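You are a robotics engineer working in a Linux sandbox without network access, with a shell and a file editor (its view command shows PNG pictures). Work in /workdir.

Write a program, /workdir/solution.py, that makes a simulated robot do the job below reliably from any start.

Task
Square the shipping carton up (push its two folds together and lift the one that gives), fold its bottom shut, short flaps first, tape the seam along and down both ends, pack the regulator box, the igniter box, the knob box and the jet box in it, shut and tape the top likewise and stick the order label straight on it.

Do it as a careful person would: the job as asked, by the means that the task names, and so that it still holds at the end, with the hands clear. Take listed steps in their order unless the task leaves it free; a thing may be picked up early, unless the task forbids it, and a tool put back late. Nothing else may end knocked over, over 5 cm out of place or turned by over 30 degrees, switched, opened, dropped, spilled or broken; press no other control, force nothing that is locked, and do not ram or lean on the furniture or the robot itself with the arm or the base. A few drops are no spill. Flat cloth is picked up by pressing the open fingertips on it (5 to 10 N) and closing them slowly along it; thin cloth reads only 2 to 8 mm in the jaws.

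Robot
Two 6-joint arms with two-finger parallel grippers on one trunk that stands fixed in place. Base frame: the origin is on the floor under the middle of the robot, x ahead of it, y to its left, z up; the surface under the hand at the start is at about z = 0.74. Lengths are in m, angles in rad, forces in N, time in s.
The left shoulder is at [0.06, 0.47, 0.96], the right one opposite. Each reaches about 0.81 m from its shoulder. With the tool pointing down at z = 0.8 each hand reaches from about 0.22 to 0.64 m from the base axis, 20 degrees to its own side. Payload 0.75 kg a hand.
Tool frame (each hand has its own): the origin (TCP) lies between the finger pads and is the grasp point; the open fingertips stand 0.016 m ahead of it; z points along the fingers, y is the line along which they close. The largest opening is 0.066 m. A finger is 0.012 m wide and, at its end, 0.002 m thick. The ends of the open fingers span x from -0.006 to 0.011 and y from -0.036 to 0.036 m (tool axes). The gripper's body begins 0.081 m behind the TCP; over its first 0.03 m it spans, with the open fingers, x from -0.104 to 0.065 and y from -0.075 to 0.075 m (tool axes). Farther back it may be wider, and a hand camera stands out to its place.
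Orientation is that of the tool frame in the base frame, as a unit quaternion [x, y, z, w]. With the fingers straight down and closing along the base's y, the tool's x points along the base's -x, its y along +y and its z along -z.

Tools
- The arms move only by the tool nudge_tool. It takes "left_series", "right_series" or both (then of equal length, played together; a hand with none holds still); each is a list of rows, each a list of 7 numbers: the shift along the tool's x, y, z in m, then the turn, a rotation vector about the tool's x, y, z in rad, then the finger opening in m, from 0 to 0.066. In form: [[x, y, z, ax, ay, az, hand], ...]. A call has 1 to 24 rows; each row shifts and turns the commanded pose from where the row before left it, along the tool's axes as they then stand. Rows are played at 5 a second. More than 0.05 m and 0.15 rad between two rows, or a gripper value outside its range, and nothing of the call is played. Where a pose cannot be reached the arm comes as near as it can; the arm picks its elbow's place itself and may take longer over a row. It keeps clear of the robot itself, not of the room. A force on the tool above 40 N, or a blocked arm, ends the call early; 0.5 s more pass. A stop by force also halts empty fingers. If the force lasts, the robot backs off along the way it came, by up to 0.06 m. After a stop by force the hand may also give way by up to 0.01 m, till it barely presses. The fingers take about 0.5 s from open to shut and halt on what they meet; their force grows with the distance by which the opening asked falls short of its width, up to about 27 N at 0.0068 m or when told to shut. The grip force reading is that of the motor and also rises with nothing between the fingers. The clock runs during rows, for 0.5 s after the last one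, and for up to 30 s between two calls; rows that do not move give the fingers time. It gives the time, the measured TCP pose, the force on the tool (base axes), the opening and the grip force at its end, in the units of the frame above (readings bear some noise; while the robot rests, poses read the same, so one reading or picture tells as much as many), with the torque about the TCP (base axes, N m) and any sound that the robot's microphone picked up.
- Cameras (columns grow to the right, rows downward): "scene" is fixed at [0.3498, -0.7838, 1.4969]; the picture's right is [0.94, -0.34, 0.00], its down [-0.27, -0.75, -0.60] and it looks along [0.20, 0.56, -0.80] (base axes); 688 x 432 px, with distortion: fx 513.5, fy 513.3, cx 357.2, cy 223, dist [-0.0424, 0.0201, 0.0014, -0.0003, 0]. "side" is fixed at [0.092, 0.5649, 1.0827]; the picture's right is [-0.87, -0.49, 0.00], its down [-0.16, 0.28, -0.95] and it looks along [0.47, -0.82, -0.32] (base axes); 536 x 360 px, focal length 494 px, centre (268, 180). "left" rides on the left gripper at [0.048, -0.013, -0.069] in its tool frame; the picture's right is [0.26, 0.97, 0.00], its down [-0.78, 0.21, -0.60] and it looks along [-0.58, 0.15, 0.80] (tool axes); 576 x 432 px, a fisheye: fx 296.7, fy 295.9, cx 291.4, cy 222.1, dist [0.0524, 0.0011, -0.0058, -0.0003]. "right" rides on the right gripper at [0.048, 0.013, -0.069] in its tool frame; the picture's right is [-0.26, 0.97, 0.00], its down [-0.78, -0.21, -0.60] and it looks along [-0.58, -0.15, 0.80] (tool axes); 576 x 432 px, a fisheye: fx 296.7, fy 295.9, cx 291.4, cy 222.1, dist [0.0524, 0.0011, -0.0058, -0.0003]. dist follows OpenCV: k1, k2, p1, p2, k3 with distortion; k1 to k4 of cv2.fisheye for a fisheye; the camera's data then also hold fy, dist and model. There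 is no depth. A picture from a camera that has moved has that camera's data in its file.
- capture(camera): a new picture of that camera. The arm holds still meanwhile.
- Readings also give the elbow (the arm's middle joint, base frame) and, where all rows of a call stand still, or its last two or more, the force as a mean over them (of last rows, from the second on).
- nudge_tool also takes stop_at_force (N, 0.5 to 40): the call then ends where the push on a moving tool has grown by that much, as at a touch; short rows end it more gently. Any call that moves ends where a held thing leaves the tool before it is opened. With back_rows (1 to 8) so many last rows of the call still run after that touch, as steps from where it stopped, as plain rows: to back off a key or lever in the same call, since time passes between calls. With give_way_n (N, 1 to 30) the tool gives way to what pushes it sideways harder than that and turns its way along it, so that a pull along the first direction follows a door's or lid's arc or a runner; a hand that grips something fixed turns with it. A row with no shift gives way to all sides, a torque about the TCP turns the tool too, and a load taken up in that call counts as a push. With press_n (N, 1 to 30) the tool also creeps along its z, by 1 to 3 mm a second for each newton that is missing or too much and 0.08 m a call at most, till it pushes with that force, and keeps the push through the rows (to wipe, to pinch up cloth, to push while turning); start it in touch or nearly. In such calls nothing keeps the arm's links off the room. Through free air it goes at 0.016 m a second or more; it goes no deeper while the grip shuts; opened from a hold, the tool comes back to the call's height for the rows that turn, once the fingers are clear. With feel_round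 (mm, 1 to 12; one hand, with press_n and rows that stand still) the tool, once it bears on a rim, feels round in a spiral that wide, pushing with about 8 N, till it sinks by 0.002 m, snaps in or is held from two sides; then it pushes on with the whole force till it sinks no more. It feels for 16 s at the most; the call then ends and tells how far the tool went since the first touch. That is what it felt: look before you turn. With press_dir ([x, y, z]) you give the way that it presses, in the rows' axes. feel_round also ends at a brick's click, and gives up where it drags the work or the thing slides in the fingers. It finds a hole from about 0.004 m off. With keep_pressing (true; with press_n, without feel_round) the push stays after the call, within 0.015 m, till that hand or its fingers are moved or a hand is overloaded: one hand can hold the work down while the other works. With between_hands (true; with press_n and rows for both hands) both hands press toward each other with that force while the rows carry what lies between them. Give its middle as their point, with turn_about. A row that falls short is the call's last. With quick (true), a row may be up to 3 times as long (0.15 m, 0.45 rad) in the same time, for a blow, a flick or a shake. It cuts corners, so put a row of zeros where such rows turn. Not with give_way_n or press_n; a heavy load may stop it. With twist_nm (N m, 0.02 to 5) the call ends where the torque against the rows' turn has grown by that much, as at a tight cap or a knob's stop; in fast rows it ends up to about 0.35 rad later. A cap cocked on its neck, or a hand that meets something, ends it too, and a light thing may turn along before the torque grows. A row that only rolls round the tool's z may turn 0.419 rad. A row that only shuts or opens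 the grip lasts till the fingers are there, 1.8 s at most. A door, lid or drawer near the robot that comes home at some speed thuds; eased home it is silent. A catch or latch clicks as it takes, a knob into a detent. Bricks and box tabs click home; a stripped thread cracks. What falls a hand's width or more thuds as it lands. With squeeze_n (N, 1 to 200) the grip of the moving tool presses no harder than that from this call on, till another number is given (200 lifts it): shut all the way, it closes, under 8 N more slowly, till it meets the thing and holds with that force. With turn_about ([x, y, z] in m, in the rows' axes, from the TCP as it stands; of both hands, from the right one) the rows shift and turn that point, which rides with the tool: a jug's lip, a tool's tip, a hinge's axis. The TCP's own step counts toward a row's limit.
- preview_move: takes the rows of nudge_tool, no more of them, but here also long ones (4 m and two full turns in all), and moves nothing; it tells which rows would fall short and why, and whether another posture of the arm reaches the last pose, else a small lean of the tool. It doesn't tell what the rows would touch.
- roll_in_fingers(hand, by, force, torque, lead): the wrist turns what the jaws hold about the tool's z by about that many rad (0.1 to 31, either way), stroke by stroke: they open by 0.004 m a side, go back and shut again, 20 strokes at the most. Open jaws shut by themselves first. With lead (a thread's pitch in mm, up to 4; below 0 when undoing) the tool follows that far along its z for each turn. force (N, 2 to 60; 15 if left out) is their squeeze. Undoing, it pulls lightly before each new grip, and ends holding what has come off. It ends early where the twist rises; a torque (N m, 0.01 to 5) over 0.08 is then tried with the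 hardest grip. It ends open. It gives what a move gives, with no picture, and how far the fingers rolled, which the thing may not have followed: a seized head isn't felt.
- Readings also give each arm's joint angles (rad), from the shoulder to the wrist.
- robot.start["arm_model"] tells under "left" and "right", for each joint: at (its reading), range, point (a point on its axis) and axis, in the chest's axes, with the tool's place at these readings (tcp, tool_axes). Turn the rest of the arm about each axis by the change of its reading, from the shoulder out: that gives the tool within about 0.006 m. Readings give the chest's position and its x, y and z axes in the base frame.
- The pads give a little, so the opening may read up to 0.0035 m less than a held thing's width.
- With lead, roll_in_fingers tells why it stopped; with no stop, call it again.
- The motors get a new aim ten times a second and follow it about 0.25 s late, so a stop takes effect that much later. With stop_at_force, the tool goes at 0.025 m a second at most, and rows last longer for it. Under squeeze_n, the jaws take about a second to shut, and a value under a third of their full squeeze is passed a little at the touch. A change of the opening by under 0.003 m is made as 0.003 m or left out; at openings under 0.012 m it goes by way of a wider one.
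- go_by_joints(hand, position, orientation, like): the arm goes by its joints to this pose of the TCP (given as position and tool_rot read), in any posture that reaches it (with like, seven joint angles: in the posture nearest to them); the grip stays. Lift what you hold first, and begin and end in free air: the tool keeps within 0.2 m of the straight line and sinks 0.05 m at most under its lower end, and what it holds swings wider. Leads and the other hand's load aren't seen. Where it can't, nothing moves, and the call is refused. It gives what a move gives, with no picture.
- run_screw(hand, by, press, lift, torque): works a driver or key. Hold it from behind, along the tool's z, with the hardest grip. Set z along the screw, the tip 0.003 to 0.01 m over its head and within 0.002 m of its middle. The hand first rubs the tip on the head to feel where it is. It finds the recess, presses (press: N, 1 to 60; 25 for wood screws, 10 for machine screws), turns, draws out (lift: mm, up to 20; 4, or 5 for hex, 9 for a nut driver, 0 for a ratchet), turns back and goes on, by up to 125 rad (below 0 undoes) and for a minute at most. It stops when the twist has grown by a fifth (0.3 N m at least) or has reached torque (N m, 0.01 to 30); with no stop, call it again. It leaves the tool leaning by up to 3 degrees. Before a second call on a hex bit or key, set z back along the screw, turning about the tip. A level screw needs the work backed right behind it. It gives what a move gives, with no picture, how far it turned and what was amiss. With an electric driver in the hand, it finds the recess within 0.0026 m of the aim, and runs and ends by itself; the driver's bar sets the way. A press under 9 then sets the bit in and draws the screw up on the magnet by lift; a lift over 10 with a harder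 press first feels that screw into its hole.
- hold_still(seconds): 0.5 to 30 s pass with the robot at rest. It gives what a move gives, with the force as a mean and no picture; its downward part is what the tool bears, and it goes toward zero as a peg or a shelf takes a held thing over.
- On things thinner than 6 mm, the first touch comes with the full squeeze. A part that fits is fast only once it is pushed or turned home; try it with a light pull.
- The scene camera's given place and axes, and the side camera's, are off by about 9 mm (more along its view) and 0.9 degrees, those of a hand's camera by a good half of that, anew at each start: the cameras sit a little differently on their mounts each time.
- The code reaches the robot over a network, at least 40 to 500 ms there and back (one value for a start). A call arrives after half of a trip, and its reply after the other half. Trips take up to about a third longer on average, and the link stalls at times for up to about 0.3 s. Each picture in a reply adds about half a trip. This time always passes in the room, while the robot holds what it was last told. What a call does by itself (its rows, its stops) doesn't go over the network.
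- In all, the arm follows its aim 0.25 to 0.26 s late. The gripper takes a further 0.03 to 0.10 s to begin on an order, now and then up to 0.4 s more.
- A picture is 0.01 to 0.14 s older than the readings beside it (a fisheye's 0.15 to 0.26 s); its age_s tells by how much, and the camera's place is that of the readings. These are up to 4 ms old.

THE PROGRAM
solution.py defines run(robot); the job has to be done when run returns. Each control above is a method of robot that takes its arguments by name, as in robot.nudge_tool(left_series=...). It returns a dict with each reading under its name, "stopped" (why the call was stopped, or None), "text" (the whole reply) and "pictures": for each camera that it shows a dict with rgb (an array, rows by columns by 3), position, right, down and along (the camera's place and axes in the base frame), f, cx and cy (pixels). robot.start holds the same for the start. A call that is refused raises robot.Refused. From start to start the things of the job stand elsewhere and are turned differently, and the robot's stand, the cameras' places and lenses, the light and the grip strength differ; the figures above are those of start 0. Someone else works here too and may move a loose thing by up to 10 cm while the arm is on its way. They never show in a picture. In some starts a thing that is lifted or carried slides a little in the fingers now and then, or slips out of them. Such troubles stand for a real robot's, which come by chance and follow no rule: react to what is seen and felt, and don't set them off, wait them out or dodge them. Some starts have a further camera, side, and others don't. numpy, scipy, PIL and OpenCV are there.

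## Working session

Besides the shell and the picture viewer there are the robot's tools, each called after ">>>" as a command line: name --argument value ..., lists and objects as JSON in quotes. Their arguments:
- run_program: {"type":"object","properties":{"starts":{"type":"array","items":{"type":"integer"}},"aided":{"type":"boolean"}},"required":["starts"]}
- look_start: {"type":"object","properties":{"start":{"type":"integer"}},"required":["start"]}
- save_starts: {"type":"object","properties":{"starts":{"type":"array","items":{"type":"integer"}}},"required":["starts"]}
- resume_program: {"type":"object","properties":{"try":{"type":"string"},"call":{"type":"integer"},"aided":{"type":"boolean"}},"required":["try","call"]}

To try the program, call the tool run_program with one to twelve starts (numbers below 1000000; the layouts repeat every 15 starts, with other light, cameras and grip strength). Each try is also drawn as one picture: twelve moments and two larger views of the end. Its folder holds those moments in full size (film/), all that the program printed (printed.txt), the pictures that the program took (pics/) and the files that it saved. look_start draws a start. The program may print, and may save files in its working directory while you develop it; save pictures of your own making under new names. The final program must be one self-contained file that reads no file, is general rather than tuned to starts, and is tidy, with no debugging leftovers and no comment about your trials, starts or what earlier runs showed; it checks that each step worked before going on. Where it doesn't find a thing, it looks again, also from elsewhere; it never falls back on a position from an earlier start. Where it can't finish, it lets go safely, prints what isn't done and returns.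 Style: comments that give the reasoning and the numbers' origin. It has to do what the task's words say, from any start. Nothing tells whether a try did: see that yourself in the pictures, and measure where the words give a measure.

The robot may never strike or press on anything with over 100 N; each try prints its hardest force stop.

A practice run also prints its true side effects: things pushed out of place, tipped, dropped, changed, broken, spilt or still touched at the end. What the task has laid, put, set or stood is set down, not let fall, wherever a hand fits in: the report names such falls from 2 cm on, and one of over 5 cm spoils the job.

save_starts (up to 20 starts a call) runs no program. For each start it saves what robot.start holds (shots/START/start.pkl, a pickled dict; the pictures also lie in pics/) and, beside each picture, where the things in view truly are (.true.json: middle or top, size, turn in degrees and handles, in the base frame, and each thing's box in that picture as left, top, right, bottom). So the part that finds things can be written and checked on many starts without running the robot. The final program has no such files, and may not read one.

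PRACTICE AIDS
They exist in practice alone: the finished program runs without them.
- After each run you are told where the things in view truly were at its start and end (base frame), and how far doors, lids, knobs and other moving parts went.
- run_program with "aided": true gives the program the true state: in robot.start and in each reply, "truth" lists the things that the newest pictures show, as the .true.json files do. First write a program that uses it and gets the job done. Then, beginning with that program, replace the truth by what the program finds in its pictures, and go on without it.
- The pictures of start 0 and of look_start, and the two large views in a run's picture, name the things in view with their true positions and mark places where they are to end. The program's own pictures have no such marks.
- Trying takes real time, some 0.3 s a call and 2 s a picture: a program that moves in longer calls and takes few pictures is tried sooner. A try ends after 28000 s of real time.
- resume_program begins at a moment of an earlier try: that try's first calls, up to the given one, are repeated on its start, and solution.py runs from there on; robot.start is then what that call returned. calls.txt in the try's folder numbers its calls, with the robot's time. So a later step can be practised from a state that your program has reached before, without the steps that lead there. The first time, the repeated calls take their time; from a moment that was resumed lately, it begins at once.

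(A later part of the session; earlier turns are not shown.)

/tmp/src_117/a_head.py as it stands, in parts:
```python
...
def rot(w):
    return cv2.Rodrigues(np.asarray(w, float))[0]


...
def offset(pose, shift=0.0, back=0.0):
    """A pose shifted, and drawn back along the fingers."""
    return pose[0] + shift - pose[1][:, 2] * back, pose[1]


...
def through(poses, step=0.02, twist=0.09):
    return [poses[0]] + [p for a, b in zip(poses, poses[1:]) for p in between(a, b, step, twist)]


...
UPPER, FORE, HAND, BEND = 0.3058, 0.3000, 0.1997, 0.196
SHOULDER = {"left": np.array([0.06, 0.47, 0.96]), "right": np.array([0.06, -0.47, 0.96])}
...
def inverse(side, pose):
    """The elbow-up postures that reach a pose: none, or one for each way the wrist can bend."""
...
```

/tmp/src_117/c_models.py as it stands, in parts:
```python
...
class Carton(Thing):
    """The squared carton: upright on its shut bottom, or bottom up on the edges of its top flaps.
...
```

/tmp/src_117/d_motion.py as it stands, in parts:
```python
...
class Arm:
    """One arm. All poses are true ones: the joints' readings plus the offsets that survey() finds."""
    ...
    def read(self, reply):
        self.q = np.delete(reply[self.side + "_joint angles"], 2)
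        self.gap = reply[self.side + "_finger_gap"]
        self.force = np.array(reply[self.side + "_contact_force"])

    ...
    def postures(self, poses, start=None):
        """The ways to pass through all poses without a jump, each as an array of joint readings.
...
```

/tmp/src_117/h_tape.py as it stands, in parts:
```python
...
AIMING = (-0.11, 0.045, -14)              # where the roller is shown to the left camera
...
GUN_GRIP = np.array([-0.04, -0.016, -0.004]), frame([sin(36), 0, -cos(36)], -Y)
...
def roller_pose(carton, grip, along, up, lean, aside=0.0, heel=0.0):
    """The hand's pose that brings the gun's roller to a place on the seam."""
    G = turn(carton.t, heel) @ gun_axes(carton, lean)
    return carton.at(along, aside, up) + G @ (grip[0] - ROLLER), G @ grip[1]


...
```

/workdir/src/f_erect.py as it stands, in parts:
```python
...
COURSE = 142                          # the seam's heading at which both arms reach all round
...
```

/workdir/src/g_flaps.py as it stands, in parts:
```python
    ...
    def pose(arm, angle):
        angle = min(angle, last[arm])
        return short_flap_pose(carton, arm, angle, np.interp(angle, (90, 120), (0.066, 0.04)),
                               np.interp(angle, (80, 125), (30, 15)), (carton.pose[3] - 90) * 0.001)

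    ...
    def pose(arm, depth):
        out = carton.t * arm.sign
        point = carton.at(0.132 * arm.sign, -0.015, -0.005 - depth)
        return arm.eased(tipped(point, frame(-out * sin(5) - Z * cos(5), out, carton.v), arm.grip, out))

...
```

```bash
cd /workdir && dev/lg "roller|stroke|taped|MISHAP|AGAIN|SAVED|grasp|gap" 150 | tail -20; ls runs/129_start1058/shot_* | tail -3; sed -n 1,135p src/b_vision.py
```

```text
SAVED 0 129_start1058 call 47
SAVED 1 129_start1058 call 90
SAVED 2 129_start1058 call 118
SAVED 3 129_start1058 call 134
SAVED 4 129_start1058 call 147
SAVED 5 129_start1058 call 179
SAVED gun 129_start1058 call 209
 roller 30 0 seam -3 tilt 8.6 0.65 49 0.28
 roller 4 3 seam -3 tilt 3.9 0.9 48 0.28
 roller -4 1 seam -3 tilt 0.4 0.93 48 0.28
stroke rip | rip rip, rip, rip rip, rip rip, rip rip | | rip | 0.112 0.0
taped [1 1 1] True
SAVED 6 129_start1058 call 264
runs/129_start1058/shot_042.pkl
runs/129_start1058/shot_043.pkl
runs/129_start1058/shot_044.pkl
# ------------------------------------------------------------------ vision
# Only the hand cameras are used: they can be put wherever the view is good.
# Each thing is a model of known size whose outline is fitted to colour edges.

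def soft(x):
    return 1 / (1 + np.exp(-np.clip(x, -30, 30)))


def tones(rgb):
    """Log ratios R/G and G/B, which shade leaves alone, and the log brightness."""
    c = np.log(rgb + 4)
    return np.stack([c[..., 0] - c[..., 1], c[..., 1] - c[..., 2], c.max(-1)], -1)


def sample(image, pixels):
    """Interpolated values at any array of pixel places; zero outside the picture."""
    flat = pixels.reshape(-1, 2).astype(np.float32)
    sheet = np.resize(flat, (len(flat) // 1000 + 1, 1000, 2))
    values = cv2.remap(image, sheet, None, cv2.INTER_LINEAR).reshape(-1, *image.shape[2:])
    return values[:len(flat)].reshape(*pixels.shape[:-1], *image.shape[2:])


def grid(xs, ys, z):
    return np.stack(np.broadcast_arrays(np.asarray(xs)[:, None], np.asarray(ys)[None, :], z), -1)


# Colours as log ratios (R/G, G/B) less those of the table top, which takes out the
# light and the camera's cast, each with the distance it may stray off that hue.
COLOURS = {"card": (0.18, 0.16, 0.07), "tape": (0.37, 0.70, 0.13), "paper": (-0.05, -0.18, 0.07),
           "blue": (-0.22, -0.50, 0.12), "red": (0.65, 0.07, 0.13), "green": (-0.36, 0.09, 0.12),
           "yellow": (0.12, 0.58, 0.10)}


class Shot:
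    """A picture from a hand's fisheye camera, with the joint angles it was taken at."""

    def __init__(self, arm, picture):
        self.arm, self.q = arm, arm.q.copy()
        self.focal = np.array([picture["f"], picture["fy"]])
        self.centre = np.array([picture["cx"], picture["cy"]])
        self.dist = picture["dist"]
        U, _, V = np.linalg.svd(np.column_stack([picture[k] for k in ("right", "down", "along")]))
        p, R = forward(arm.side, self.q)
        self.mount = R.T @ (picture["position"] - p), R.T @ U @ V
        self.slack = np.zeros(3)
        self.rgb = cv2.GaussianBlur(picture["rgb"].astype(np.float32), (0, 0), 0.8)
        tone = tones(cv2.GaussianBlur(self.rgb, (0, 0), 0.8))
        self.tone = tone - self.table_tone(tone).astype(np.float32)
        self.brighten(0)

    def brighten(self, by):
        """Raise the log brightness, and tell what is lit: the robot has less than 0.4 of the table's brightness."""
        self.tone[..., 2] += by
        self.lit, self.maps = soft((self.tone[..., 2] + 0.9) / 0.08), {}

    def table_tone(self, tone):
        """Tone of the table top, the brightest yellowish surface in the working area."""
        seen = sample(tone, self.pixels(grid(np.arange(0.31, 0.62, 0.005), np.arange(-0.6, 0.25, 0.005), TABLE)))
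        seen = seen[seen[..., 2] > 3.5]   # Darker than 30 of 255, a pixel's hue is mere grain.
        known = self.arm.table_tone
        if known is not None:
            seen = seen[np.linalg.norm(seen[:, :2] - known[:2], axis=1) < 0.1]
            if len(seen) < 300:
                return np.append(known[:2], np.percentile(tone[..., 2], 95))
        if not len(seen):
            raise Trouble("the table is not in view")
        green = seen[:, 2] - np.maximum(seen[:, 0], 0)
        found = np.median(seen[green >= np.percentile(green, 85 if known is None else 50)], axis=0)
        if known is None:
            self.arm.table_tone = found
        return found

    def camera(self):
        """True place and axes of the camera, by the arm's calibration."""
        p, R = forward(self.arm.side, self.q + self.arm.offset)
        error = self.arm.mount_error
        return p + R @ (self.mount[0] + error[3:]), rot(self.slack) @ R @ rot(error[:3]) @ self.mount[1]

    def bent(self, angle):
        """The fisheye law of cv2.fisheye; beyond 85 degrees its polynomial no longer holds."""
        k, a = self.dist, np.minimum(angle**2, 2.2)
        return angle * (1 + a * (k[0] + a * (k[1] + a * (k[2] + a * k[3]))))

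    def pixels(self, points):
        p, R = self.camera()
        v = (points - p) @ R
        r = np.hypot(v[..., 0], v[..., 1]) + 1e-12
        return v[..., :2] * (self.bent(np.arctan2(r, v[..., 2])) / r)[..., None] * self.focal + self.centre

    def rays(self, pixels):
        m = (pixels - self.centre) / self.focal
        r = np.linalg.norm(m, axis=-1, keepdims=True) + 1e-12
        angles = np.linspace(0, 1.6, 200)
        a = np.interp(r, self.bent(angles), angles)
        return np.concatenate([m / r * np.sin(a), np.cos(a)], -1) @ self.camera()[1].T

    def colour(self, name):
        """For each pixel, how surely (0 to 1) it has this colour."""
        if name not in self.maps:
            a, b, bright = np.moveaxis(self.tone, -1, 0)
            if name == "table":
                like = soft((0.07 - np.hypot(a, b)) / 0.012) * soft((bright + 0.7) / 0.08)
            else:
                ca, cb, stray = COLOURS[name]
                size = np.hypot(ca, cb)
                along, off = (a * ca + b * cb) / size**2, np.abs(a * cb - b * ca) / size
                floor = {"paper": -0.45, "tape": -1.8}.get(name, -1.3)   # the least log brightness that it has in shade
                like = (soft((along - 0.5) / 0.1) * soft((stray * (1 + 0.5 * np.maximum(along, 0)) - off) / 0.015)
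                        * soft((bright - floor) / 0.08))
            self.maps[name] = like.astype(np.float32)
        return self.maps[name]

    def share(self, name, points):
        """Of those points that the robot does not hide: the share with this colour, and their count."""
        pixels = self.pixels(points)
        seen = sample(self.lit, pixels) > 0.5
        return (sample(self.colour(name), pixels)[seen] > 0.5).mean() if seen.any() else 0.0, seen.sum()

    def silhouette(self, rim):
        """The mask of all faces, given by the pixels along their edges."""
        mask = np.zeros(self.lit.shape, np.uint8)
        for face in np.round(np.clip(rim, -2000, 2000) * 8).astype(np.int32):
            cv2.fillPoly(mask, [face.reshape(-1, 2)], 255, shift=3)
        return cv2.morphologyEx(mask, cv2.MORPH_CLOSE, np.ones((9, 9)))   # The slots between flaps do not show.

    def outline(self, thing, pose=None):
        """Which of a thing's edge points lie on its outline here, their pixels and outward normals."""
        rim = self.pixels(thing.rim(pose))
        mask = self.silhouette(rim)
        along = np.gradient(rim, axis=2)
        normal = (along / (np.linalg.norm(along, axis=-1, keepdims=True) + 1e-9))[..., ::-1] * [1, -1]
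        ahead, behind = sample(mask, rim + 2 * normal) > 127, sample(mask, rim - 2 * normal) > 127
        good = (ahead != behind) & (rim > 4).all(-1) & (rim < np.array(mask.shape[::-1]) - 5).all(-1)
        good[:, :, [0, -1]] = False
        index, rim = np.flatnonzero(good), rim.reshape(-1, 2)
```

```bash
cd /workdir && cat src/d_motion.py
```

```text
# ------------------------------------------------------------------ motion

OPEN = 0.066    # the jaws' largest opening
REACH = 0.595   # shoulder to wrist; the arm is straight at 0.606 and weak near it
REST = np.array([-0.1, -0.5, 1.7, 0, 1.3, 0])   # hand drawn in, high, on its own side

# The hand as balls (x, y, z, radius in the tool frame), after the robot's description:
# the fingers' rail, the depth camera on -x, the fisheye on +x, the motor and the wrist.
BODY = np.array([[0, y, -0.098, 0.02] for y in (-0.055, -0.028, 0, 0.028, 0.055)]
                + [[-0.082, 0, -0.112, 0.028], [-0.045, 0, -0.115, 0.02], [0.044, 0, -0.072, 0.024],
                   [0.04, 0, -0.105, 0.022], [0, 0, -0.135, 0.035], [0, 0, -0.17, 0.04]])
FINGER = np.array([[0, 0.001, 0.011, 0.005], [0, 0.002, 0, 0.006], [0, 0.005, -0.015, 0.008],
                   [0, 0.009, -0.035, 0.012], [0, 0.014, -0.06, 0.018]])


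def hand_balls(pose, gap, load=()):
    finger = FINGER + [0, gap / 2, 0, 0]
    balls = np.vstack([BODY, finger, finger * [1, -1, 1, 1], *load])
    return np.column_stack([pose[0] + balls[:, :3] @ pose[1].T, balls[:, 3]])


def clearance(balls, faces):
    """Least distance from any ball to any of the (rectangular) faces."""
    offset = balls[:, None, :3] - faces[:, 0]
    for edge in (faces[:, 1] - faces[:, 0], faces[:, 3] - faces[:, 0]):
        share = np.clip((offset * edge).sum(-1) / ((edge * edge).sum(-1) + 1e-12), 0, 1)
        offset = offset - share[..., None] * edge
    return (np.linalg.norm(offset, axis=-1) - balls[:, 3:]).min()


def spacing(balls, others):
    return (np.linalg.norm(balls[:, None, :3] - others[:, :3], axis=-1) - balls[:, 3:] - others[:, 3]).min()


def body_clearance(balls):
    """Least distance to the robot's base plate and the arms' feet. The robot halts a hand 6 mm short of them."""
    plate = np.hypot(np.maximum(balls[:, 0] - 0.18, 0), np.maximum(balls[:, 2] - 0.835, 0)) - balls[:, 3]
    return min(plate.min(), spacing(balls, np.array([[*level(p, 0.85), 0.11] for p in SHOULDER.values()])))


def friction_band(side, q):
    """Reading less command at which each joint comes to rest, after turning up and after turning down.

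    Friction sets the band's width; the shoulder also sags, the more the farther the hand is out."""
    _, wrist, tcp, _ = links(side, q)
    out = np.linalg.norm(level((wrist + tcp) / 2 - SHOULDER[side])) - 0.39
    middle = np.array([0, 0.2 + 3.2 * out, -0.1, 0, 0.15, 0])
    half = np.array([0.17, 1.0 + 1.4 * out, 0.45, 0.2, 0.25, 0.22])
    return np.radians([middle - half, middle + half])


class Arm:
    """One arm. All poses are true ones: the joints' readings plus the offsets that survey() finds."""

    def __init__(self, side):
        self.side, self.sign = side, 1 if side == "left" else -1
        self.offset, self.mount_error, self.table_tone = np.zeros(6), np.zeros(6), None
        self.grip, self.held, self.load = OPEN, None, ()   # load: the held thing as balls in the tool frame
        self.way = np.zeros(6, int)   # for each joint: 1 if it last turned downward

    def read(self, reply):
        self.q = np.delete(reply[self.side + "_joint angles"], 2)
        self.gap = reply[self.side + "_finger_gap"]
        self.force = np.array(reply[self.side + "_contact_force"])

    @property
    def pose(self):
        return forward(self.side, self.q + self.offset)

    @property
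    def aim(self):
        """Where the hand was last meant to be. What it presses on keeps it from there."""
        return forward(self.side, self.aim_q + self.offset)

    def postures(self, poses, start=None):
        """The ways to pass through all poses without a jump, each as an array of joint readings.
        A plan (without 'start') keeps margins to reach, body and joint ranges for later corrections to use."""
        stretch = max(np.linalg.norm(p - R[:, 2] * HAND - SHOULDER[self.side]) for p, R in poses)
        if stretch > REACH + 0.008 * (start is not None):
            return []
        if start is None and any(p[0] < 0.36 and body_clearance(hand_balls((p, R), OPEN)) < 0.014 for p, R in poses):
            return []
        found = []
        for q in inverse(self.side, poses[0]) if start is None else [start + self.offset]:
            chain = []
            for pose in poses:
                q = advance(self.side, q, pose)
                if q is None:
                    break
                chain.append(q - self.offset)
            else:
                margin = 0.06 * (start is None)
                if np.all((chain > RANGE[:, 0] + margin) & (chain < RANGE[:, 1] - margin)):
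                    found.append(np.array(chain))
        return found

    def reaches(self, poses):
        """Whether the arm can follow the poses with its wrist well bent forward. Near straight, it whirls."""
        return any(chain[:, 4].min() > 0.25 for chain in self.postures(poses))

    def eased(self, pose):
        """The pose, leaned about its fingertips toward the shoulder just as far as the arm's reach requires."""
        tips = offset(pose, back=-0.016)[0]
        axis = unit(np.cross(pose[1][:, 2], tips - SHOULDER[self.side]))
        for lean in np.arange(0, 45, 0.5):
            leaned = tipped(tips, turn(axis, lean) @ pose[1])
            if np.linalg.norm(offset(leaned, back=HAND)[0] - SHOULDER[self.side]) < REACH - 0.012:
                return leaned
        return pose

    def balls(self, q):
        elbow, wrist, tcp, R = links(self.side, q + self.offset)
        forearm = [[*(wrist + (elbow - wrist) * s), 0.04] for s in np.linspace(0, 1, 6)]
        return np.vstack([hand_balls((tcp, R), self.grip, self.load), forearm])

    def rows(self, chain):
        """Rows for nudge_tool that lead along joint postures, with the friction allowed for."""
        rows = []
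        for q in chain:
            moved = np.abs(q - self.aim_q) > 0.0015
            self.way = np.where(moved, q < self.aim_q, self.way)
            self.aim_q = np.where(moved, q, self.aim_q)
            p, R = forward(self.side, q - friction_band(self.side, q)[self.way, range(6)])
            shift, spin = self.sent[1].T @ (p - self.sent[0]), rotvec(self.sent[1].T @ R)
            # A row may go 0.05 m and 0.15 rad at the most; what is left over goes into the next.
            shift *= min(1, 0.049 / (np.linalg.norm(shift) + 1e-12))
            spin *= min(1, 0.148 / (np.linalg.norm(spin) + 1e-12))
            self.sent = self.sent[0] + self.sent[1] @ shift, self.sent[1] @ rot(spin)
            rows.append([*map(float, shift), *map(float, spin), float(self.grip)])
        return rows

    def still(self, count):
        """Rows that leave the hand where it is."""
        return [[0.0] * 6 + [float(self.grip)]] * count

    def restart(self):
        """Take the reading as the command, as the robot does after a stop."""
        self.aim_q, self.sent = self.q.copy(), forward(self.side, self.q)

    def settle(self, before):
        """After a move in free air the joints that moved lie at the edge of their friction band.
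        Counting from there makes the next move take out whatever miss is left."""
        band, sent = friction_band(self.side, self.q), nearest(self.side, self.sent, self.q)
        lag = np.clip(self.q - (self.q if sent is None else sent), *band)
        lag = np.where((self.q - before) * (1 - 2 * self.way) > 0.006, band[self.way, range(6)], lag)
        self.aim_q, self.sent = self.q.copy(), forward(self.side, self.q - lag)


class Stopped(Trouble):
    """The robot ended a move early."""


class Rig:
    """Both arms, and the things that they have to keep clear of."""

    def __init__(self, robot):
        self.robot, self.heard = robot, ""
        self.things, self.packed, self.fixed = {}, {}, ROOM
        self.front = self.edge = None   # where the table ends toward the robot and toward its left
        self.gun_home = None            # where the tape gun was first taken from
        self.strip_whole = False        # whether the last strip of tape was heard to go on in one piece
        self.left, self.right = self.arms = Arm("left"), Arm("right")
        self.truth = {}  #D
        self.call("hold_still", seconds=0.5)
        for arm in self.arms:
            arm.restart()

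    def call(self, name, **arguments):
        reply = getattr(self.robot, name)(**arguments)
        self.debug(reply)  #D
        self.heard += " ".join(re.findall(r"heard:.*", reply["text"]))
        if "left_joint angles" in reply:
            for arm in self.arms:
                arm.read(reply)
        return reply

    def play(self, chains, touching=()):
        """Lead arms along joint postures, together, 24 rows to a call. Arms in 'touching' are meant to press."""
        before = {arm: arm.q.copy() for arm in chains}
        first, pushes, count = 0, 0, max(map(len, chains.values())) + 1
        while first < count:
            steps = range(first, min(first + 24, count))
            series = {arm.side + "_series": arm.rows([chains[arm][min(i, len(chains[arm]) - 1)] for i in steps])
                      if arm in chains else arm.still(len(steps)) for arm in self.arms}
            reply = self.call("nudge_tool", **series)
            stop = reply["stopped"] or "out of reach" in reply["text"] and "a pose was out of reach"
            first += len(steps)
            if stop:
                self.report(chains, reply)  #D
                log(*[l[:300] for l in reply["text"].split("\n") if "reach" in l or "stopped" in l], [a.q.round(2) for a in chains])  #D
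                for arm in self.arms:
                    arm.restart()
                # The robot also stops when a flap that merely slid between the fingers comes out of them,
                # and when friction in the joints adds to an intended push and the sum reads 40 N.
                row, pushes = re.search(r"row ([1-9]\d*)", stop), pushes + ("force" in stop)
                slid = "left the tool" in stop and not any(arm.held for arm in self.arms)
                pushed = "force" in stop and touching
                for arm in self.arms:
                    if "left the tool" in stop and f"{arm.side} hand" in stop:
                        arm.held, arm.load = None, ()
                if not row or pushes > 3 or not (slid or pushed):
                    raise Stopped(stop)
                first = steps[0] + int(row[1]) + (4 if pushed else 0)
        self.report(chains, reply)  #D
        for arm in chains:
            if arm not in touching:
                arm.settle(before[arm])

    def follow(self, paths, touching=()):
        """Lead hands along equally many poses, a row to each; more where a joint would have to turn fast."""
        for _ in range(4):
            paths = {arm: path if arm.held or arm.postures(path, arm.aim_q) else list(map(arm.eased, path))
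                     for arm, path in paths.items()}
            chains = {arm: arm.postures(path, arm.aim_q) for arm, path in paths.items()}
            if not all(chains.values()):
                log("NO CHAIN", [(a.side, a.aim_q, p[0][0], p[-1][0]) for a, p in paths.items() if not chains[a]])  #D
                raise Trouble("a hand cannot follow its path")
            turns = [np.abs(np.diff([arm.aim_q, *chains[arm][0]], axis=0)).max(1) for arm in paths]
            fast = np.max(turns, axis=0) > 0.25
            if not fast.any():
                break
            paths = {arm: [p for a, b, more in zip([arm.aim] + path, path, fast) for p in between(a, b, count=1 + more)]
                     for arm, path in paths.items()}
        self.play({arm: chain[0] for arm, chain in chains.items()}, touching)

    def go(self, goals, step=0.02, touching=(), exact=False):
        """Move hands straight to poses. With 'exact', a miss of over 2 mm is taken out afterwards."""
        count = max(len(between(arm.aim, goal, step)) for arm, goal in goals.items())
        self.follow({arm: between(arm.aim, goal, count=count) for arm, goal in goals.items()}, touching)
        if exact and any(np.linalg.norm(arm.pose[0] - goal[0]) > 0.002 for arm, goal in goals.items()):
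            self.go(goals, step, touching)

    def shift(self, moves, **how):
        self.go({arm: (arm.aim[0] + move, arm.aim[1]) for arm, move in moves.items()}, **how)

    def jaws(self, gaps):
        """Open or shut jaws. Three rows last 0.6 s, a little more than their whole stroke takes."""
        for arm, gap in gaps.items():
            arm.grip = gap
        reply = self.call("nudge_tool", **{arm.side + "_series": arm.still(3) for arm in self.arms})
        log("jaws", [(a.side[0], round(a.gap * 1000, 1)) for a in gaps], reply["stopped"] or "")  #D
        if reply["stopped"]:
            for arm in self.arms:
                arm.restart()

    def grasp(self, arm, thing, thinnest, thickest, load=()):
        """Shut the jaws and check by their opening that the thing is between them."""
        self.jaws({arm: 0})
        if not thinnest <= arm.gap <= thickest:
            raise Trouble(f"the {thing.name} was not gripped")
        arm.held, arm.load = thing, load

    def release(self, arm, gap):
        arm.held, arm.load = None, ()
        self.jaws({arm: min(gap, OPEN)})

    def back_off(self, *arms):
        """After a mishap: lower what is still held until it rests on something, let go, and draw the hands away."""
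        for arm in arms:
            with suppress(Trouble):
                while arm.held and TABLE < arm.aim[0][2] > arm.pose[0][2] - 0.012:
                    self.shift({arm: -Z * 0.012}, step=0.004, touching=[arm])
            self.release(arm, arm.gap + 0.02)
        for arm in arms:
            with suppress(Trouble):
                # Up first: a hand that still presses would drag along what it touches.
                self.go({arm: offset(arm.pose, Z * 0.01)}, 0.01)
                self.go({arm: offset(arm.aim, Z * 0.01, 0.05)}, 0.01)
                out = level(arm.aim[0] - SHOULDER[arm.side])
                self.shift({arm: Z * max(1.03 - arm.aim[0][2], 0) - unit(out) * max(np.linalg.norm(out) - 0.52, 0)})
        self.rest(*arms)

    def faces(self, *skip):
        skip += self.left.held, self.right.held
        return np.concatenate([self.fixed] + [t.solid() for t in self.things.values() if t not in skip])

    def other(self, arm):
        return self.arms[arm is self.left]

    def room(self, arm):
        """A function that gives how far this arm, in a posture, is from the things and the other arm."""
        faces, others = self.faces(), self.other(arm).balls(self.other(arm).q)

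        def free(q):
            balls = arm.balls(q)
            return min(clearance(balls, faces), spacing(balls, others), body_clearance(balls))
        return free

    def travel(self, arm, goal):
        """Go to a posture through free air, joint by joint, arching over or round what is in the way."""
        if spacing(arm.balls(goal), self.other(arm).balls(self.other(arm).q)) < 0.015:
            self.rest(self.other(arm))
        start, free = arm.aim_q, self.room(arm)
        s, straightest = np.linspace(0, 1, 25), min(0.4, start[2], goal[2]) - 0.001
        # 3 cm of room cover the calibration's error and the lag; near its ends the way may have as little as they do.
        need = np.minimum(0.03, np.minimum(free(start) + 0.2 * s, free(goal) + 0.2 * (1 - s)) - 0.004)
        best = -np.inf, None
        for arch in sorted(product((0, -0.3), np.arange(0, -0.9, -0.1), (0, 0.3, -0.3)), key=np.linalg.norm):
            def path(s, arch=arch):
                return start + np.outer(s, goal - start) + np.outer(np.sin(np.pi * s), [*arch, 0, 0, 0])
            margin = min(min(free(q) - n, q[2] - straightest, 3 - q[2]) for q, n in zip(path(s), need))
            best = max(best, (margin, path), key=lambda b: b[0])
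            if margin >= 0:
                break
        log("travel", arm.side, goal.round(1), np.round(arch, 1), round(best[0], 3))  #D
        if best[0] < -0.025:
            raise Trouble(f"no free way for the {arm.side} arm")
        fine = best[1](np.linspace(0, 1, 121))
        poses = [forward(arm.side, q) for q in fine]
        # The way is cut into rows that keep well within a row's limits.
        cost = np.cumsum([0] + [max(np.linalg.norm(b[0] - a[0]) / 0.035, np.linalg.norm(rotvec(a[1].T @ b[1])) / 0.13,
                                    np.abs(k - q).max() / 0.15)
                                for a, b, q, k in zip(poses, poses[1:], fine, fine[1:])])
        marks = np.linspace(0, cost[-1], int(cost[-1]) + 3)[1:]
        self.play({arm: best[1](np.interp(marks, cost + np.arange(121) * 1e-9, np.linspace(0, 1, 121)))})
        if np.abs(arm.q - goal).max() > 0.3:
            raise Trouble(f"the {arm.side} arm ended in another posture")

    def choose(self, arm, options):
        """Of options (cost, poses, tag), take the cheapest that the arm can follow.
        Returns its tag and the posture to begin in. A wrist that is straight or bent backward counts extra."""
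        best = np.inf, None, None
        for cost, poses, tag in sorted(options, key=lambda option: option[0]):
            if cost >= best[0]:
                break
            for chain in arm.postures(through(poses, 0.03, 0.15)):
                backward, straight = chain[0][4] < 0, np.abs(chain[:, 4]).min() < 0.2
                total = cost + 0.02 * np.abs(chain[0] - arm.q).sum() + 0.5 * backward + straight
                best = min(best, (total, tag, chain[0]), key=lambda b: b[0])
        if best[2] is None:
            raise Trouble(f"the {arm.side} hand cannot reach")
        return best[1:]

    def approach(self, arm, options, gap):
        """Choose among options, go to the first pose with the jaws at 'gap', and return the tag."""
        tag, q = self.choose(arm, options)
        arm.grip = gap
        self.travel(arm, q)
        return tag

    def rest(self, *arms):
        for arm in arms:
            if np.abs(arm.q - REST).max() > 0.1:
                self.travel(arm, REST)

    def look(self, arm):
        """A picture from where the hand is, once the soft joints have come to rest."""
        self.call("hold_still", seconds=0.5)
        picture = self.call("capture", camera=arm.side)["pictures"][arm.side]
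        self.keep(arm, picture)  #D
        return Shot(arm, picture)

    def view(self, arm, eye, target, roll=0):
        """A picture of a target from about 'eye', with the hand rolled about so far from its easy posture."""
        arm.grip = OPEN
        free, options = self.room(arm), []
        # The fingers fill the picture's lower half, so the target is put 13 degrees above the middle.
        own = frame([-0.39, 0.1 * arm.sign, 0.914], Y)
        for back, extra in product((0, 0.04, 0.08, 0.12), (0, 25, -25, 50, -50)):
            place = eye + unit(SHOULDER[arm.side] + Z * 0.2 - eye) * back
            gaze = unit(target - place)
            R = turn(gaze, roll + extra) @ frame(gaze, left_of(place - SHOULDER[arm.side])) @ own.T
            pose = place - R @ [0.048, -0.013 * arm.sign, -0.069], R   # the camera's stated place on the hand
            options += [(back + abs(extra) / 500, q[0]) for q in arm.postures([pose]) if q[0][4] > 0.2]
        for _, q in sorted(options, key=lambda option: option[0]):
            if free(q) > 0.025:
                self.travel(arm, q)
                return self.look(arm)
        raise Trouble(f"the {arm.side} camera finds no place to look from")

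    def debug(self, r):  #D
        self.clock = r.get("clock", getattr(self, "clock", 0))  #D
        self.now = {t["name"].replace("shipping carton ", "").replace("shipping ", ""): t for t in r.get("truth", [])} or getattr(self, "now", {})  #D
        self.truth.update(self.now)  #D
        for l in r["text"].split("\n"):  #D
            if l.startswith("heard"): log("   ", l[:100])  #D
    def report(self, chains, r):  #D
        for a in chains:  #D
            log(round(self.clock), a.side[0], a.pose[0], "miss", ((a.pose[0] - a.aim[0]) * 1000).round(), np.degrees(rotvec(a.pose[1] @ a.aim[1].T)).round(), "F", a.force.round(), "g", round(a.gap * 1000, 1), (r["stopped"] or "")[:90], "SHORT" * ("out of reach" in r["text"]))  #D
    def state(self, tag=""):  #D
        t = self.now; c = t.get("carton")  #D
        s = " ".join(f"{''.join(w[0] for w in k.split())}={v['now']:.0f}" for k, v in sorted(t.items()) if "now" in v and abs(v["now"]) > 1.5 and k != "back wall")  #D
        if c: log("   >>", tag, c["centre"], c["yaw"], c["tilt"], s, *[(t[k]["centre"], t[k]["yaw"], t[k]["tilt"]) for k in t if k == tag])  #D
    def save(self, name):  #D
        things = {k: (t.pose, t.z, getattr(t, "upright", None)) for k, t in self.things.items()}  #D
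        rest = {k: v for k, v in self.__dict__.items() if k not in ("robot", "things", "left", "right", "arms", "packed")}; rest["done"] = list(self.packed)  #D
        pickle.dump((things, rest, [dict(a.__dict__, held=a.held and a.held.name) for a in self.arms]), open(f"state_{name}.pkl", "wb")); log("SAVED", name, "clock", self.clock)  #D
    def resume(self):  #D
        if not RESUME: return 0  #D
        found = [pickle.load(open(f, "rb")) for run in RESUME[0].split() for f in glob.glob(f"/workdir/runs/{run}*/state_{RESUME[1]}.pkl")]  #D
        things, rest, arms = min(found, key=lambda d: abs(d[1]["clock"] - self.clock) + 10 * np.abs(d[2][0]["q"] - self.left.q).sum() + 10 * np.abs(d[2][1]["q"] - self.right.q).sum())  #D
        if abs(rest["clock"] - self.clock) > 4: raise SystemExit(f"wrong call: clock {self.clock} for {rest['clock']}")  #D
        self.__dict__.update(rest)  #D
        for a, d in zip(self.arms, arms): a.__dict__.update(d); a.load = a.load or ()  #D
        self.things = rebuild(things); self.packed = {n: Box(n) for n in BOXES if n not in self.things}  #D
        for a in self.arms: a.held = self.things.get(a.held) if isinstance(a.held, str) else None  #D
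        return RESUME[2] if len(RESUME) > 2 else RESUME[1] + 1  #D
    def keep(self, arm, picture):  #D
        self.count = getattr(self, "count", 0) + 1  #D
        log("shot", self.count, arm.side, arm.q.round(2))  #D
        pickle.dump(dict(side=arm.side, q=arm.q.copy(), pic=picture, truth=self.now, offset=arm.offset, mount=arm.mount_error, tone=arm.table_tone, things={k: (t.pose, t.z, getattr(t, 'upright', None)) for k, t in self.things.items()}), open(f"shot_{self.count:03d}.pkl", "wb"))  #D
def rebuild(things):  #D
    out, fresh = {}, {e[0].name: e[0] for e in wanted()}  #D
    for k, (pose, z, upright) in things.items():  #D
        t = fresh[k] if len(pose) == 3 else Thing("carton", "card", lying, pose, detail=20) if len(pose) == 4 else Carton(upright, pose, 0)  #D
        t.pose, t.z, out[k] = np.array(pose), z, t  #D
    return out  #D
```

```bash
cd /workdir && python3 - <<'E'
import cv2,numpy as np
n=['1059/pics/693_left','1059/pics/697_left','1059/pics/775_left','1058/pics/521_left','1058/pics/602_left','1058/pics/613_left']
ims=[cv2.imread('runs/128_start'+x+'.png') for x in n]
cv2.imwrite('/tmp/m.png',cv2.resize(np.vstack([np.hstack(ims[:3]),np.hstack(ims[3:])]),None,fx=0.75,fy=0.75))
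E
sed -n 378,398p runs/128_start1058/calls.txt | cut -c1-220
```

```text
378 828.8 s capture
379 831.3 s nudge_tool
380 833.6 s nudge_tool
381 834.8 s nudge_tool
382 837.5 s nudge_tool
383 840.2 s nudge_tool
384 845.8 s nudge_tool
385 847.8 s nudge_tool
386 851.9 s nudge_tool
387 853.6 s nudge_tool
388 857.2 s nudge_tool
389 858.3 s nudge_tool
390 860.9 s nudge_tool
391 865.0 s nudge_tool
392 870.4 s nudge_tool
393 872.5 s nudge_tool
394 876.9 s nudge_tool
395 879.2 s nudge_tool
396 884.4 s nudge_tool
397 889.9 s nudge_tool
398 895.5 s nudge_tool
```

View /tmp/m.png

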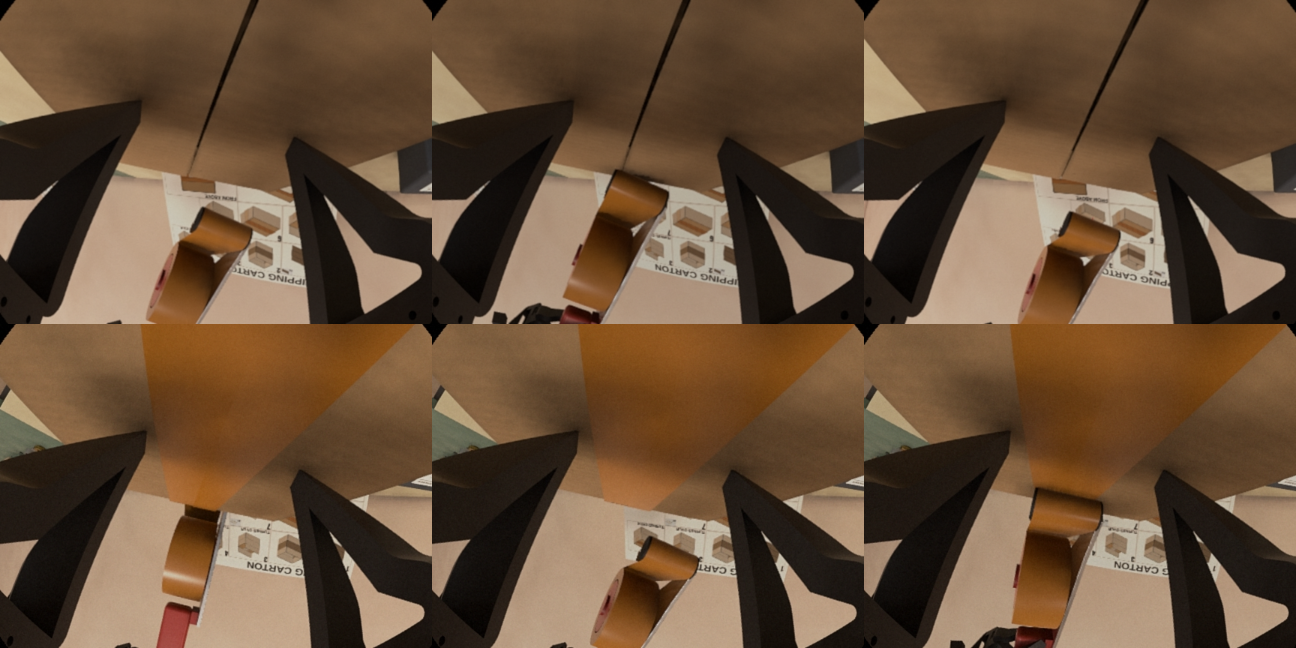

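```bash
cd /workdir && sed -n '/^def forward/,$p' src/a_head.py | head -120; grep -n "^RANGE\|^COURSE\|^SHOULDER\|^HAND" -A1 src/a_head.py src/*.py | head -20; grep -n "def taping_spot" -A22 src/*.py
```

```text
def forward(side, q):
    return links(side, q)[2:]


def inverse(side, pose):
    """The elbow-up postures that reach a pose: none, or one for each way the wrist can bend."""
    w = pose[0] - pose[1][:, 2] * HAND - SHOULDER[side]
    d = np.linalg.norm(w)
    if not 0.1 < d < UPPER + FORE - 0.001:
        return []
    q1 = np.arctan2(w[1], w[0])
    q2 = np.arccos(w[2] / d) - np.arccos((UPPER**2 + d * d - FORE**2) / (2 * UPPER * d)) - BEND
    q3 = np.pi + BEND - np.arccos((UPPER**2 + FORE**2 - d * d) / (2 * UPPER * FORE))
    M = (rot(Z * q1) @ rot(Y * (q2 + q3 - np.pi / 2))).T @ pose[1] @ FLANGE.T
    found = [np.array([q1, q2, q3, np.arctan2(s * M[1, 0], -s * M[2, 0]), s * np.arccos(np.clip(M[0, 0], -1, 1)),
                       np.arctan2(s * M[0, 1], s * M[0, 2])]) * MIRROR[side] for s in (1, -1)]
    return [q for q in found if np.all((q > RANGE[:, 0]) & (q < RANGE[:, 1]))]


def nearest(side, pose, q):
    return min(inverse(side, pose), key=lambda k: np.abs(k - q).sum(), default=None)


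def advance(side, q, pose, splits=4):
    """The posture in which the hand arrives at a pose by the straight way from posture q.
    None if a joint would have to jump: if halving the way does not bring its step under 0.5 rad."""
    end = nearest(side, pose, q)
    if end is None or np.abs(end - q).max() < 0.5:
        return end
    if splits:
        q = advance(side, q, between(forward(side, q), pose, count=2)[0], splits - 1)
        return None if q is None else advance(side, q, pose, splits - 1)
    return None

src/a_head.py:123:SHOULDER = {"left": np.array([0.06, 0.47, 0.96]), "right": np.array([0.06, -0.47, 0.96])}
src/a_head.py-124-MIRROR = {"left": np.array([-1, 1, 1, -1, 1, -1.0]), "right": np.ones(6)}
src/a_head.py:125:RANGE = np.array([[-3.054, 3.054], [-1.815, 1.222], [0.035, 3.106], [-3.054, 3.054], [-1.833, 2.199], [-3.054, 3.054]])
src/a_head.py-126-FLANGE = np.column_stack([-Z, Y, X])
--
src/a_head.py:123:SHOULDER = {"left": np.array([0.06, 0.47, 0.96]), "right": np.array([0.06, -0.47, 0.96])}
src/a_head.py-124-MIRROR = {"left": np.array([-1, 1, 1, -1, 1, -1.0]), "right": np.ones(6)}
src/a_head.py:125:RANGE = np.array([[-3.054, 3.054], [-1.815, 1.222], [0.035, 3.106], [-3.054, 3.054], [-1.833, 2.199], [-3.054, 3.054]])
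src/a_head.py-126-FLANGE = np.column_stack([-Z, Y, X])
--
src/f_erect.py:5:COURSE = 142                          # the seam's heading at which both arms reach all round
src/f_erect.py-6-
src/f_erect.py:204:def taping_spot(_rig):
src/f_erect.py-205-    """The right shoulder bears the tape gun only up to 0.62 m out. From here both ends of the seam need 0.58."""
src/f_erect.py-206-    return np.array([0.39, -0.085, 0])
src/f_erect.py-207-
src/f_erect.py-208-
src/f_erect.py-209-def packing_spot(rig):
src/f_erect.py-210-    """As far to the left as the feeder allows, for the sake of the left arm's reach."""
src/f_erect.py-211-    for y in np.arange(-0.035, -0.1, -0.004):
src/f_erect.py-212-        rim = Carton(False, (0.39, y), COURSE).rim().reshape(-1, 3)
src/f_erect.py-213-        if clearance(np.pad(rim, ((0, 0), (0, 1))), rig.things["label"].solid()) > 0.012:
src/f_erect.py-214-            break
src/f_erect.py-215-    return np.array([0.39, y, 0])
src/f_erect.py-216-
src/f_erect.py-217-
src/f_erect.py-218-def carry(rig, spot):
src/f_erect.py-219-    """Take the carton by its near long flap and bring it to a spot. If it has to be turned, it is lifted for that."""
src/f_erect.py-220-    arm, carton, goal, options = rig.right, rig.things["carton"], spot(rig), []
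src/f_erect.py-221-    stages = [(goal, COURSE, 0.002), (goal, COURSE, -0.002)]
src/f_erect.py-222-    if abs(wrap(COURSE - carton.pose[2])) > 20:
src/f_erect.py-223-        stages[:1] = (carton.pose, carton.pose[2], 0.015), (PIVOT, COURSE, 0.015), (goal, COURSE, 0.015)
src/f_erect.py-224-    rise = Z * cos(carton.pose[6]) + carton.v * sin(carton.pose[6])
src/f_erect.py-225-    for lean, side in product((0, 15, 30, 45), (1, -1)):
src/f_erect.py-226-        grip = (carton.at(0, -0.087, -0.002) + rise * 0.061,
```

```bash
cd /workdir && cat > /tmp/t1.py <<'E'
exec(open('/workdir/dev/vt.py').read())
np.set_printoptions(precision=2,suppress=True,linewidth=200)
give=(-0.004,2.5)
KEYS=[AIMING,(-0.15,0.03,-22),(-0.15,-0.038,-26),(-0.104,-0.03,-26),(-0.101,0.012,-26),(-0.142,0,-24),(-0.136,0.022,-18),(-0.107,0.022,-10),(-0.107,-0.003,-8,*give),(-0.05,-0.003,2,*give),(0.02,-0.003,8,*give),(0.112,-0.003,18,*give),(0.12,0.022,22),(0.146,0.016,42),(0.15,-0.008,58),(0.1,-0.006,58),(0.1,-0.033,58),(0.14,-0.042,48),(0.155,-0.046,20),(0.165,-0.046,8),(0.24,-0.046,8)]
def tilted(t):
    M=rot(-Y*np.radians(t)); g=GUN_GRIP
    return g[0], M@g[1]
if __name__=='__main__':
  for up in (False,True):
    for t in (-6,-3,0,5,10,13,16,20):
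        c=Carton(up,(0.39,-0.085),COURSE); c.pose[4:8]=90
        a=Arm('right'); g=tilted(t)
        q=[k for k in inverse('right',roller_pose(c,g,*AIMING))]
        for q0 in q:
            if q0[4]<0: continue
            out=[];qq=q0
            allq=[]
            for i,k in enumerate(KEYS[1:],1):
                ps=through([roller_pose(c,g,*KEYS[i-1]),roller_pose(c,g,*k)],0.006,0.05)
                ch=a.postures(ps,qq)
                if not ch: out.append(('fail',i,k,qq.round(2))); break
                allq+=list(ch[0]); qq=ch[0][-1]
            allq=np.array(allq)
            print(up,t,allq.min(0),allq.max(0),out)
E
python3 /tmp/t1.py
```

```text
False -6 [ 0.14 -0.03  1.27 -1.49  0.41 -1.07] [1.71 0.51 1.8  1.21 1.19 1.16] []
False -3 [ 0.14 -0.02  1.21 -1.43  0.49 -1.  ] [1.71 0.54 1.75 1.13 1.24 1.05] []
False 0 [ 0.14 -0.    1.14 -1.37  0.58 -0.93] [1.71 0.57 1.71 1.05 1.3  0.96] []
False 5 [ 0.15  0.03  1.01 -1.29  0.7  -0.83] [1.71 0.62 1.63 0.94 1.39 0.82] []
False 10 [ 0.16  0.08  0.86 -1.22  0.81 -0.74] [1.71 0.69 1.55 0.84 1.49 0.72] []
False 13 [ 0.16  0.1   0.76 -1.18  0.88 -0.69] [1.71 0.73 1.49 0.79 1.55 0.66] []
False 16 [ 0.17  0.13  0.63 -1.15  0.95 -0.64] [1.7  0.79 1.43 0.75 1.62 0.62] []Traceback (most recent call last):
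  File "/tmp/t1.py", line 24, in <module>
    print(up,t,allq.min(0),allq.max(0),out)
               ~~~~~~~~^^^
    return umr_minimum(a, axis, None, out, keepdims, initial, where)
ValueError: zero-size array to reduction operation minimum which has no identity
```

```bash
cd /workdir && cat > /tmp/t2.py <<'E'
exec(open('/tmp/t1.py').read().split("if __name__")[0])
for up in (False,True):
    for t in (-3,0,5,10,13,16,20):
        c=Carton(up,(0.39,-0.085),COURSE); c.pose[4:8]=90
        g=tilted(t)
        print(up,t,[int(1000*np.linalg.norm(offset(roller_pose(c,g,*k),back=HAND)[0]-SHOULDER['right'])) for k in KEYS])
E
python3 /tmp/t2.py; RUN=129 dev/lg . 160 | sed -n '/SAVED 5/,/SAVED 6/p' | cut -c1-150 | head -90
```

```text
False -3 [505, 530, 508, 482, 498, 514, 512, 486, 480, 450, 440, 460, 471, 502, 514, 481, 474, 484, 447, 431, 462]
False 0 [515, 539, 517, 492, 508, 524, 521, 496, 489, 460, 450, 470, 481, 512, 524, 491, 484, 494, 456, 440, 471]
False 5 [532, 555, 533, 508, 524, 540, 537, 512, 505, 476, 467, 487, 498, 530, 541, 508, 501, 511, 473, 456, 486]
False 10 [548, 572, 549, 524, 541, 556, 554, 528, 522, 493, 484, 505, 515, 547, 558, 526, 518, 528, 490, 473, 502]
False 13 [558, 582, 558, 534, 551, 566, 564, 538, 532, 503, 495, 515, 526, 557, 569, 536, 528, 539, 500, 483, 512]
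False 16 [568, 591, 568, 544, 561, 575, 573, 548, 542, 514, 505, 525, 536, 567, 579, 547, 539, 549, 510, 493, 521]
False 20 [582, 604, 581, 557, 574, 588, 587, 562, 555, 527, 519, 539, 550, 581, 593, 560, 553, 562, 523, 506, 534]
True -3 [463, 495, 485, 457, 466, 485, 476, 445, 441, 407, 396, 419, 428, 471, 497, 463, 460, 466, 415, 396, 429]
True 0 [473, 504, 494, 466, 475, 493, 485, 454, 450, 416, 405, 429, 438, 481, 507, 473, 469, 475, 424, 404, 437]
True 5 [488, 519, 508, 480, 491, 508, 500, 470, 465, 432, 421, 445, 454, 497, 523, 489, 486, 491, 439, 419, 452]
True 10 [504, 535, 523, 496, 507, 524, 515, 485, 481, 448, 438, 462, 471, 514, 540, 506, 503, 508, 455, 435, 466]
True 13 [514, 544, 532, 505, 516, 533, 525, 495, 491, 458, 448, 472, 481, 524, 550, 516, 513, 518, 464, 444, 475]
True 16 [524, 554, 541, 515, 526, 542, 534, 505, 500, 468, 459, 482, 492, 535, 560, 527, 523, 528, 474, 454, 485]
True 20 [537, 567, 553, 527, 539, 555, 547, 518, 513, 482, 473, 496, 505, 548, 574, 540, 536, 541, 488, 467, 497]
SAVED 5 129_start1058 call 179
STEP 6 shut and tape the bottom
travel left [0.9 0.5 1 0.1 1 0.2] [0 -0.1 0] 0.011
387 l [0.433 -0.008 1.063] miss [-1 1 -3] [0 0 0] F [-6 8 -4] g 39.4
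travel right [0.4 0.2 1.4 0.6 1.6 -2] [0 0 0] 0.008
394 r [0.383 -0.189 1.064] miss [0 -1 -1] [-1 0 0] F [7 2 2] g 40.4
396 l [0.435 -0.009 1.005] miss [1 0 -1] [0 0 0] F [0 -1 3] g 39.4
396 r [0.382 -0.189 1.004] miss [-2 -1 -1] [0 0 0] F [0 0 3] g 40.4
397 l [0.434 -0.007 1.007] miss [1 1 1] [0 0 0] F [6 -8 2] g 39.4
397 r [0.384 -0.188 1.005] miss [0 0 0] [0 0 0] F [-7 -3 -2] g 40.4
401 l [0.411 -0.043 1] miss [13 7 8] [0 -1 1] F [1 8 4] g 40.9
401 r [0.425 -0.146 0.997] miss [4 -2 4] [0 0 -1] F [-5 -7 3] g 41.8
fold lag [16, 6]
405 l [0.396 -0.058 0.951] miss [5 1 17] [-1 -1 0] F [1 -2 9] g 39.4
405 r [0.433 -0.135 0.948] miss [5 1 13] [1 0 -1] F [6 -4 18] g 38.2
407 l [0.388 -0.066 0.949] miss [6 1 12] [-1 -1 0] F [-3 9 6] g 66.0
408 l [0.388 -0.071 0.945] miss [5 1 13] [-1 -1 0] F [-3 10 5] g 66.0
410 r [0.455 -0.175 1.032] miss [2 0 2] [0 0 0] F [0 0 -4] g 40.4
411 l [0.384 -0.072 0.948] miss [2 -4 22] [-2 -1 0] F [4 -9 7] g 66.0
travel right [0.2 0.5 0.9 0.8 2.1 -0.2] [0 0 0] 0.054
416 r [0.446 -0.284 1.104] miss [0 0 -1] [1 0 0] F [4 2 -1] g 66.0
shot 35 right [0.15 0.48 0.95 0.79 2.1 -0.16]
 locate carton [0.81 110] [0.402 -0.081 142.031 88.44 91.415 90 90 90] moved [5.742 4.721 2.319]
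418 l [0.384 -0.073 0.944] miss [2 -4 30] [-2 -2 0] F [-4 1 21] g 65.5
travel right [-0.4 0.6 0.9 0.1 1.7 -0.1] [0 0 0] 0.128
422 r [0.539 -0.617 0.994] miss [2 0 -2] [1 0 0] F [-5 1 0] g 66.0
shot 36 right [-0.36 0.61 0.89 0.16 1.76 -0.12]
 gun search [76 17 0 0] [0.618 -0.595 18.613] None
travel right [-0.4 0.5 1.6 0.7 0.7 1.9] [0 0 0] 0.044
430 r [0.584 -0.623 0.885] miss [-1 0 0] [0 0 0] F [8 -3 -1] g 49.9
shot 37 right [-0.44 0.49 1.61 0.7 0.69 1.89]
 locate tape gun [0.77 118] [0.618 -0.596 18.539] moved [-0.064 -0.789 -0.074]
434 r [0.585 -0.623 0.816] miss [0 1 1] [0 0 0] F [1 0 2] g 49.9
436 r [0.587 -0.625 0.767] miss [1 -1 2] [0 0 0] F [-4 1 2] g 49.9
437 r [0.583 -0.624 0.763] miss [-2 0 -2] [0 0 0] F [2 0 2] g 49.9
jaws [('r', 21.9)]
444 r [0.479 -0.531 0.906] miss [-1 -1 -5] [0 1 0] F [1 0 -7] g 21.9
455 r [0.479 -0.532 0.99] miss [-1 -2 -3] [0 1 0] F [-5 3 -4] g 21.9
456 l [0.385 -0.073 0.945] miss [2 -4 32] [-3 -2 0] F [-4 3 19] g 65.7
SAVED gun 129_start1058 call 209
459 r [0.478 -0.535 1.136] miss [-1 -3 -6] [0 1 0] F [1 0 -7] g 21.9
463 r [0.552 -0.188 1.141] miss [0 5 -1] [-1 -1 0] F [-8 -3 -8] g 21.9
464 r [0.554 -0.193 1.138] miss [2 -1 -3] [0 0 0] F [10 3 -2] g 21.9
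shot 38 left [1.11 0.62 1.18 -0.37 0.75 0.65]
 roller 30 0 seam -3 tilt 8.6 0.65 49 0.28
467 r [0.548 -0.198 1.146] miss [-2 0 2] [0 0 0] F [-9 -3 -8] g 21.9
469 r [0.549 -0.196 1.143] miss [0 2 0] [0 0 0] F [-9 -3 -8] g 21.9
shot 39 left [1.11 0.62 1.18 -0.37 0.75 0.65]
 roller 4 3 seam -3 tilt 3.9 0.9 48 0.28
471 r [0.552 -0.193 1.142] miss [0 0 1] [0 0 0] F [-10 -4 -11] g 21.9
shot 40 left [1.11 0.62 1.18 -0.37 0.75 0.65]
 roller -4 1 seam -3 tilt 0.4 0.93 48 0.28
475 r [0.603 -0.23 1.113] miss [1 -1 1] [0 0 0] F [-13 -2 -10] g 21.9
478 r [0.612 -0.237 1.038] miss [2 -2 1] [0 0 0] F [0 0 -1] g 21.9
479 r [0.609 -0.234 1.033] miss [-1 1 -3] [0 1 0] F [-8 -1 -5] g 21.9
 heard: rip
482 r [0.582 -0.217 1.044] miss [7 -10 -2] [-1 -2 0] F [15 -2 -2] g 23.6
 heard: rip
484 r [0.579 -0.216 1.083] miss [7 -10 -5] [-2 -3 0] F [-5 -4 -8] g 23.6
 heard: rip
492 r [0.539 -0.173 1.107] miss [0 2 8] [2 -1 -2] F [6 1 10] g 23.4
 heard: rip, rip, rip
496 r [0.468 -0.12 1.119] miss [-1 1 12] [1 -2 -1] F [6 4 4] g 23.2
498 l [0.383 -0.067 0.979] miss [1 1 1] [0 0 0] F [1 0 -3] g 66.0
501 l [0.445 -0.022 0.959] miss [1 0 0] [0 0 0] F [-8 5 -1] g 0.0
503 l [0.447 -0.027 0.944] miss [3 -6 30] [-3 -1 1] F [2 -2 17] g 0.0
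 heard: rip, rip
508 r [0.397 -0.066 1.121] miss [-2 0 13] [1 -2 -1] F [5 4 6] g 23.2
 heard: rip, rip
513 r [0.303 0.012 1.117] miss [2 2 10] [0 -3 0] F [-1 -7 1] g 21.9
 heard: rip
522 r [0.179 0.104 1.036] miss [-2 5 -9] [0 -1 0] F [2 -12 -6] g 21.9
524 l [0.413 -0.067 0.943] miss [1 -7 31] [-3 -1 1] F [-4 5 15] g 0.0
527 r [0.204 0.083 1.034] miss [-7 8 -13] [0 -1 0] F [-5 14 -5] g 23.7
528 r [0.205 0.082 1.029] miss [-6 7 -8] [1 -1 0] F [-2 4 -1] g 23.7
 heard: rip
530 r [0.205 0.082 1.013] miss [-6 6 -7] [1 -1 0] F [-4 2 -2] g 23.7
536 r [0.279 0.025 1.061] miss [-3 5 -5] [-1 -1 0] F [1 10 -2] g 22.3
 heard: snap
539 r [0.222 0.071 1.06] miss [-1 5 -5] [-1 -1 -1] F [-1 -9 -6] g 21.9
stroke rip | rip rip, rip, rip rip, rip rip, rip rip | | rip | 0.112 0.0
542 l [0.442 -0.02 1.014] miss [0 1 2] [0 0 0] F [0 0 -4] g 0.0
travel left [-0.1 -0.5 1.7 0 1.3 0] [0 0 0] 0.042
546 l [0.371 0.503 1.194] miss [1 3 -8] [-1 1 0] F [5 -1 4] g 0.0
549 r [0.185 0.033 1.177] miss [-8 6 -8] [-1 -2 0] F [1 1 -7] g 21.9
554 r [0.488 -0.535 1.163] miss [8 -5 -14] [2 1 0] F [-5 4 -8] g 21.9
567 r [0.481 -0.527 0.904] miss [1 3 -8] [1 1 0] F [1 -1 3] g 21.9
573 r [0.584 -0.619 0.762] miss [-1 5 -3] [0 0 1] F [-5 2 2] g 21.9
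jaws [('r', 49.9)]
577 r [0.557 -0.628 0.881] miss [-1 5 -4] [1 0 0] F [6 -4 -3] g 49.9
```

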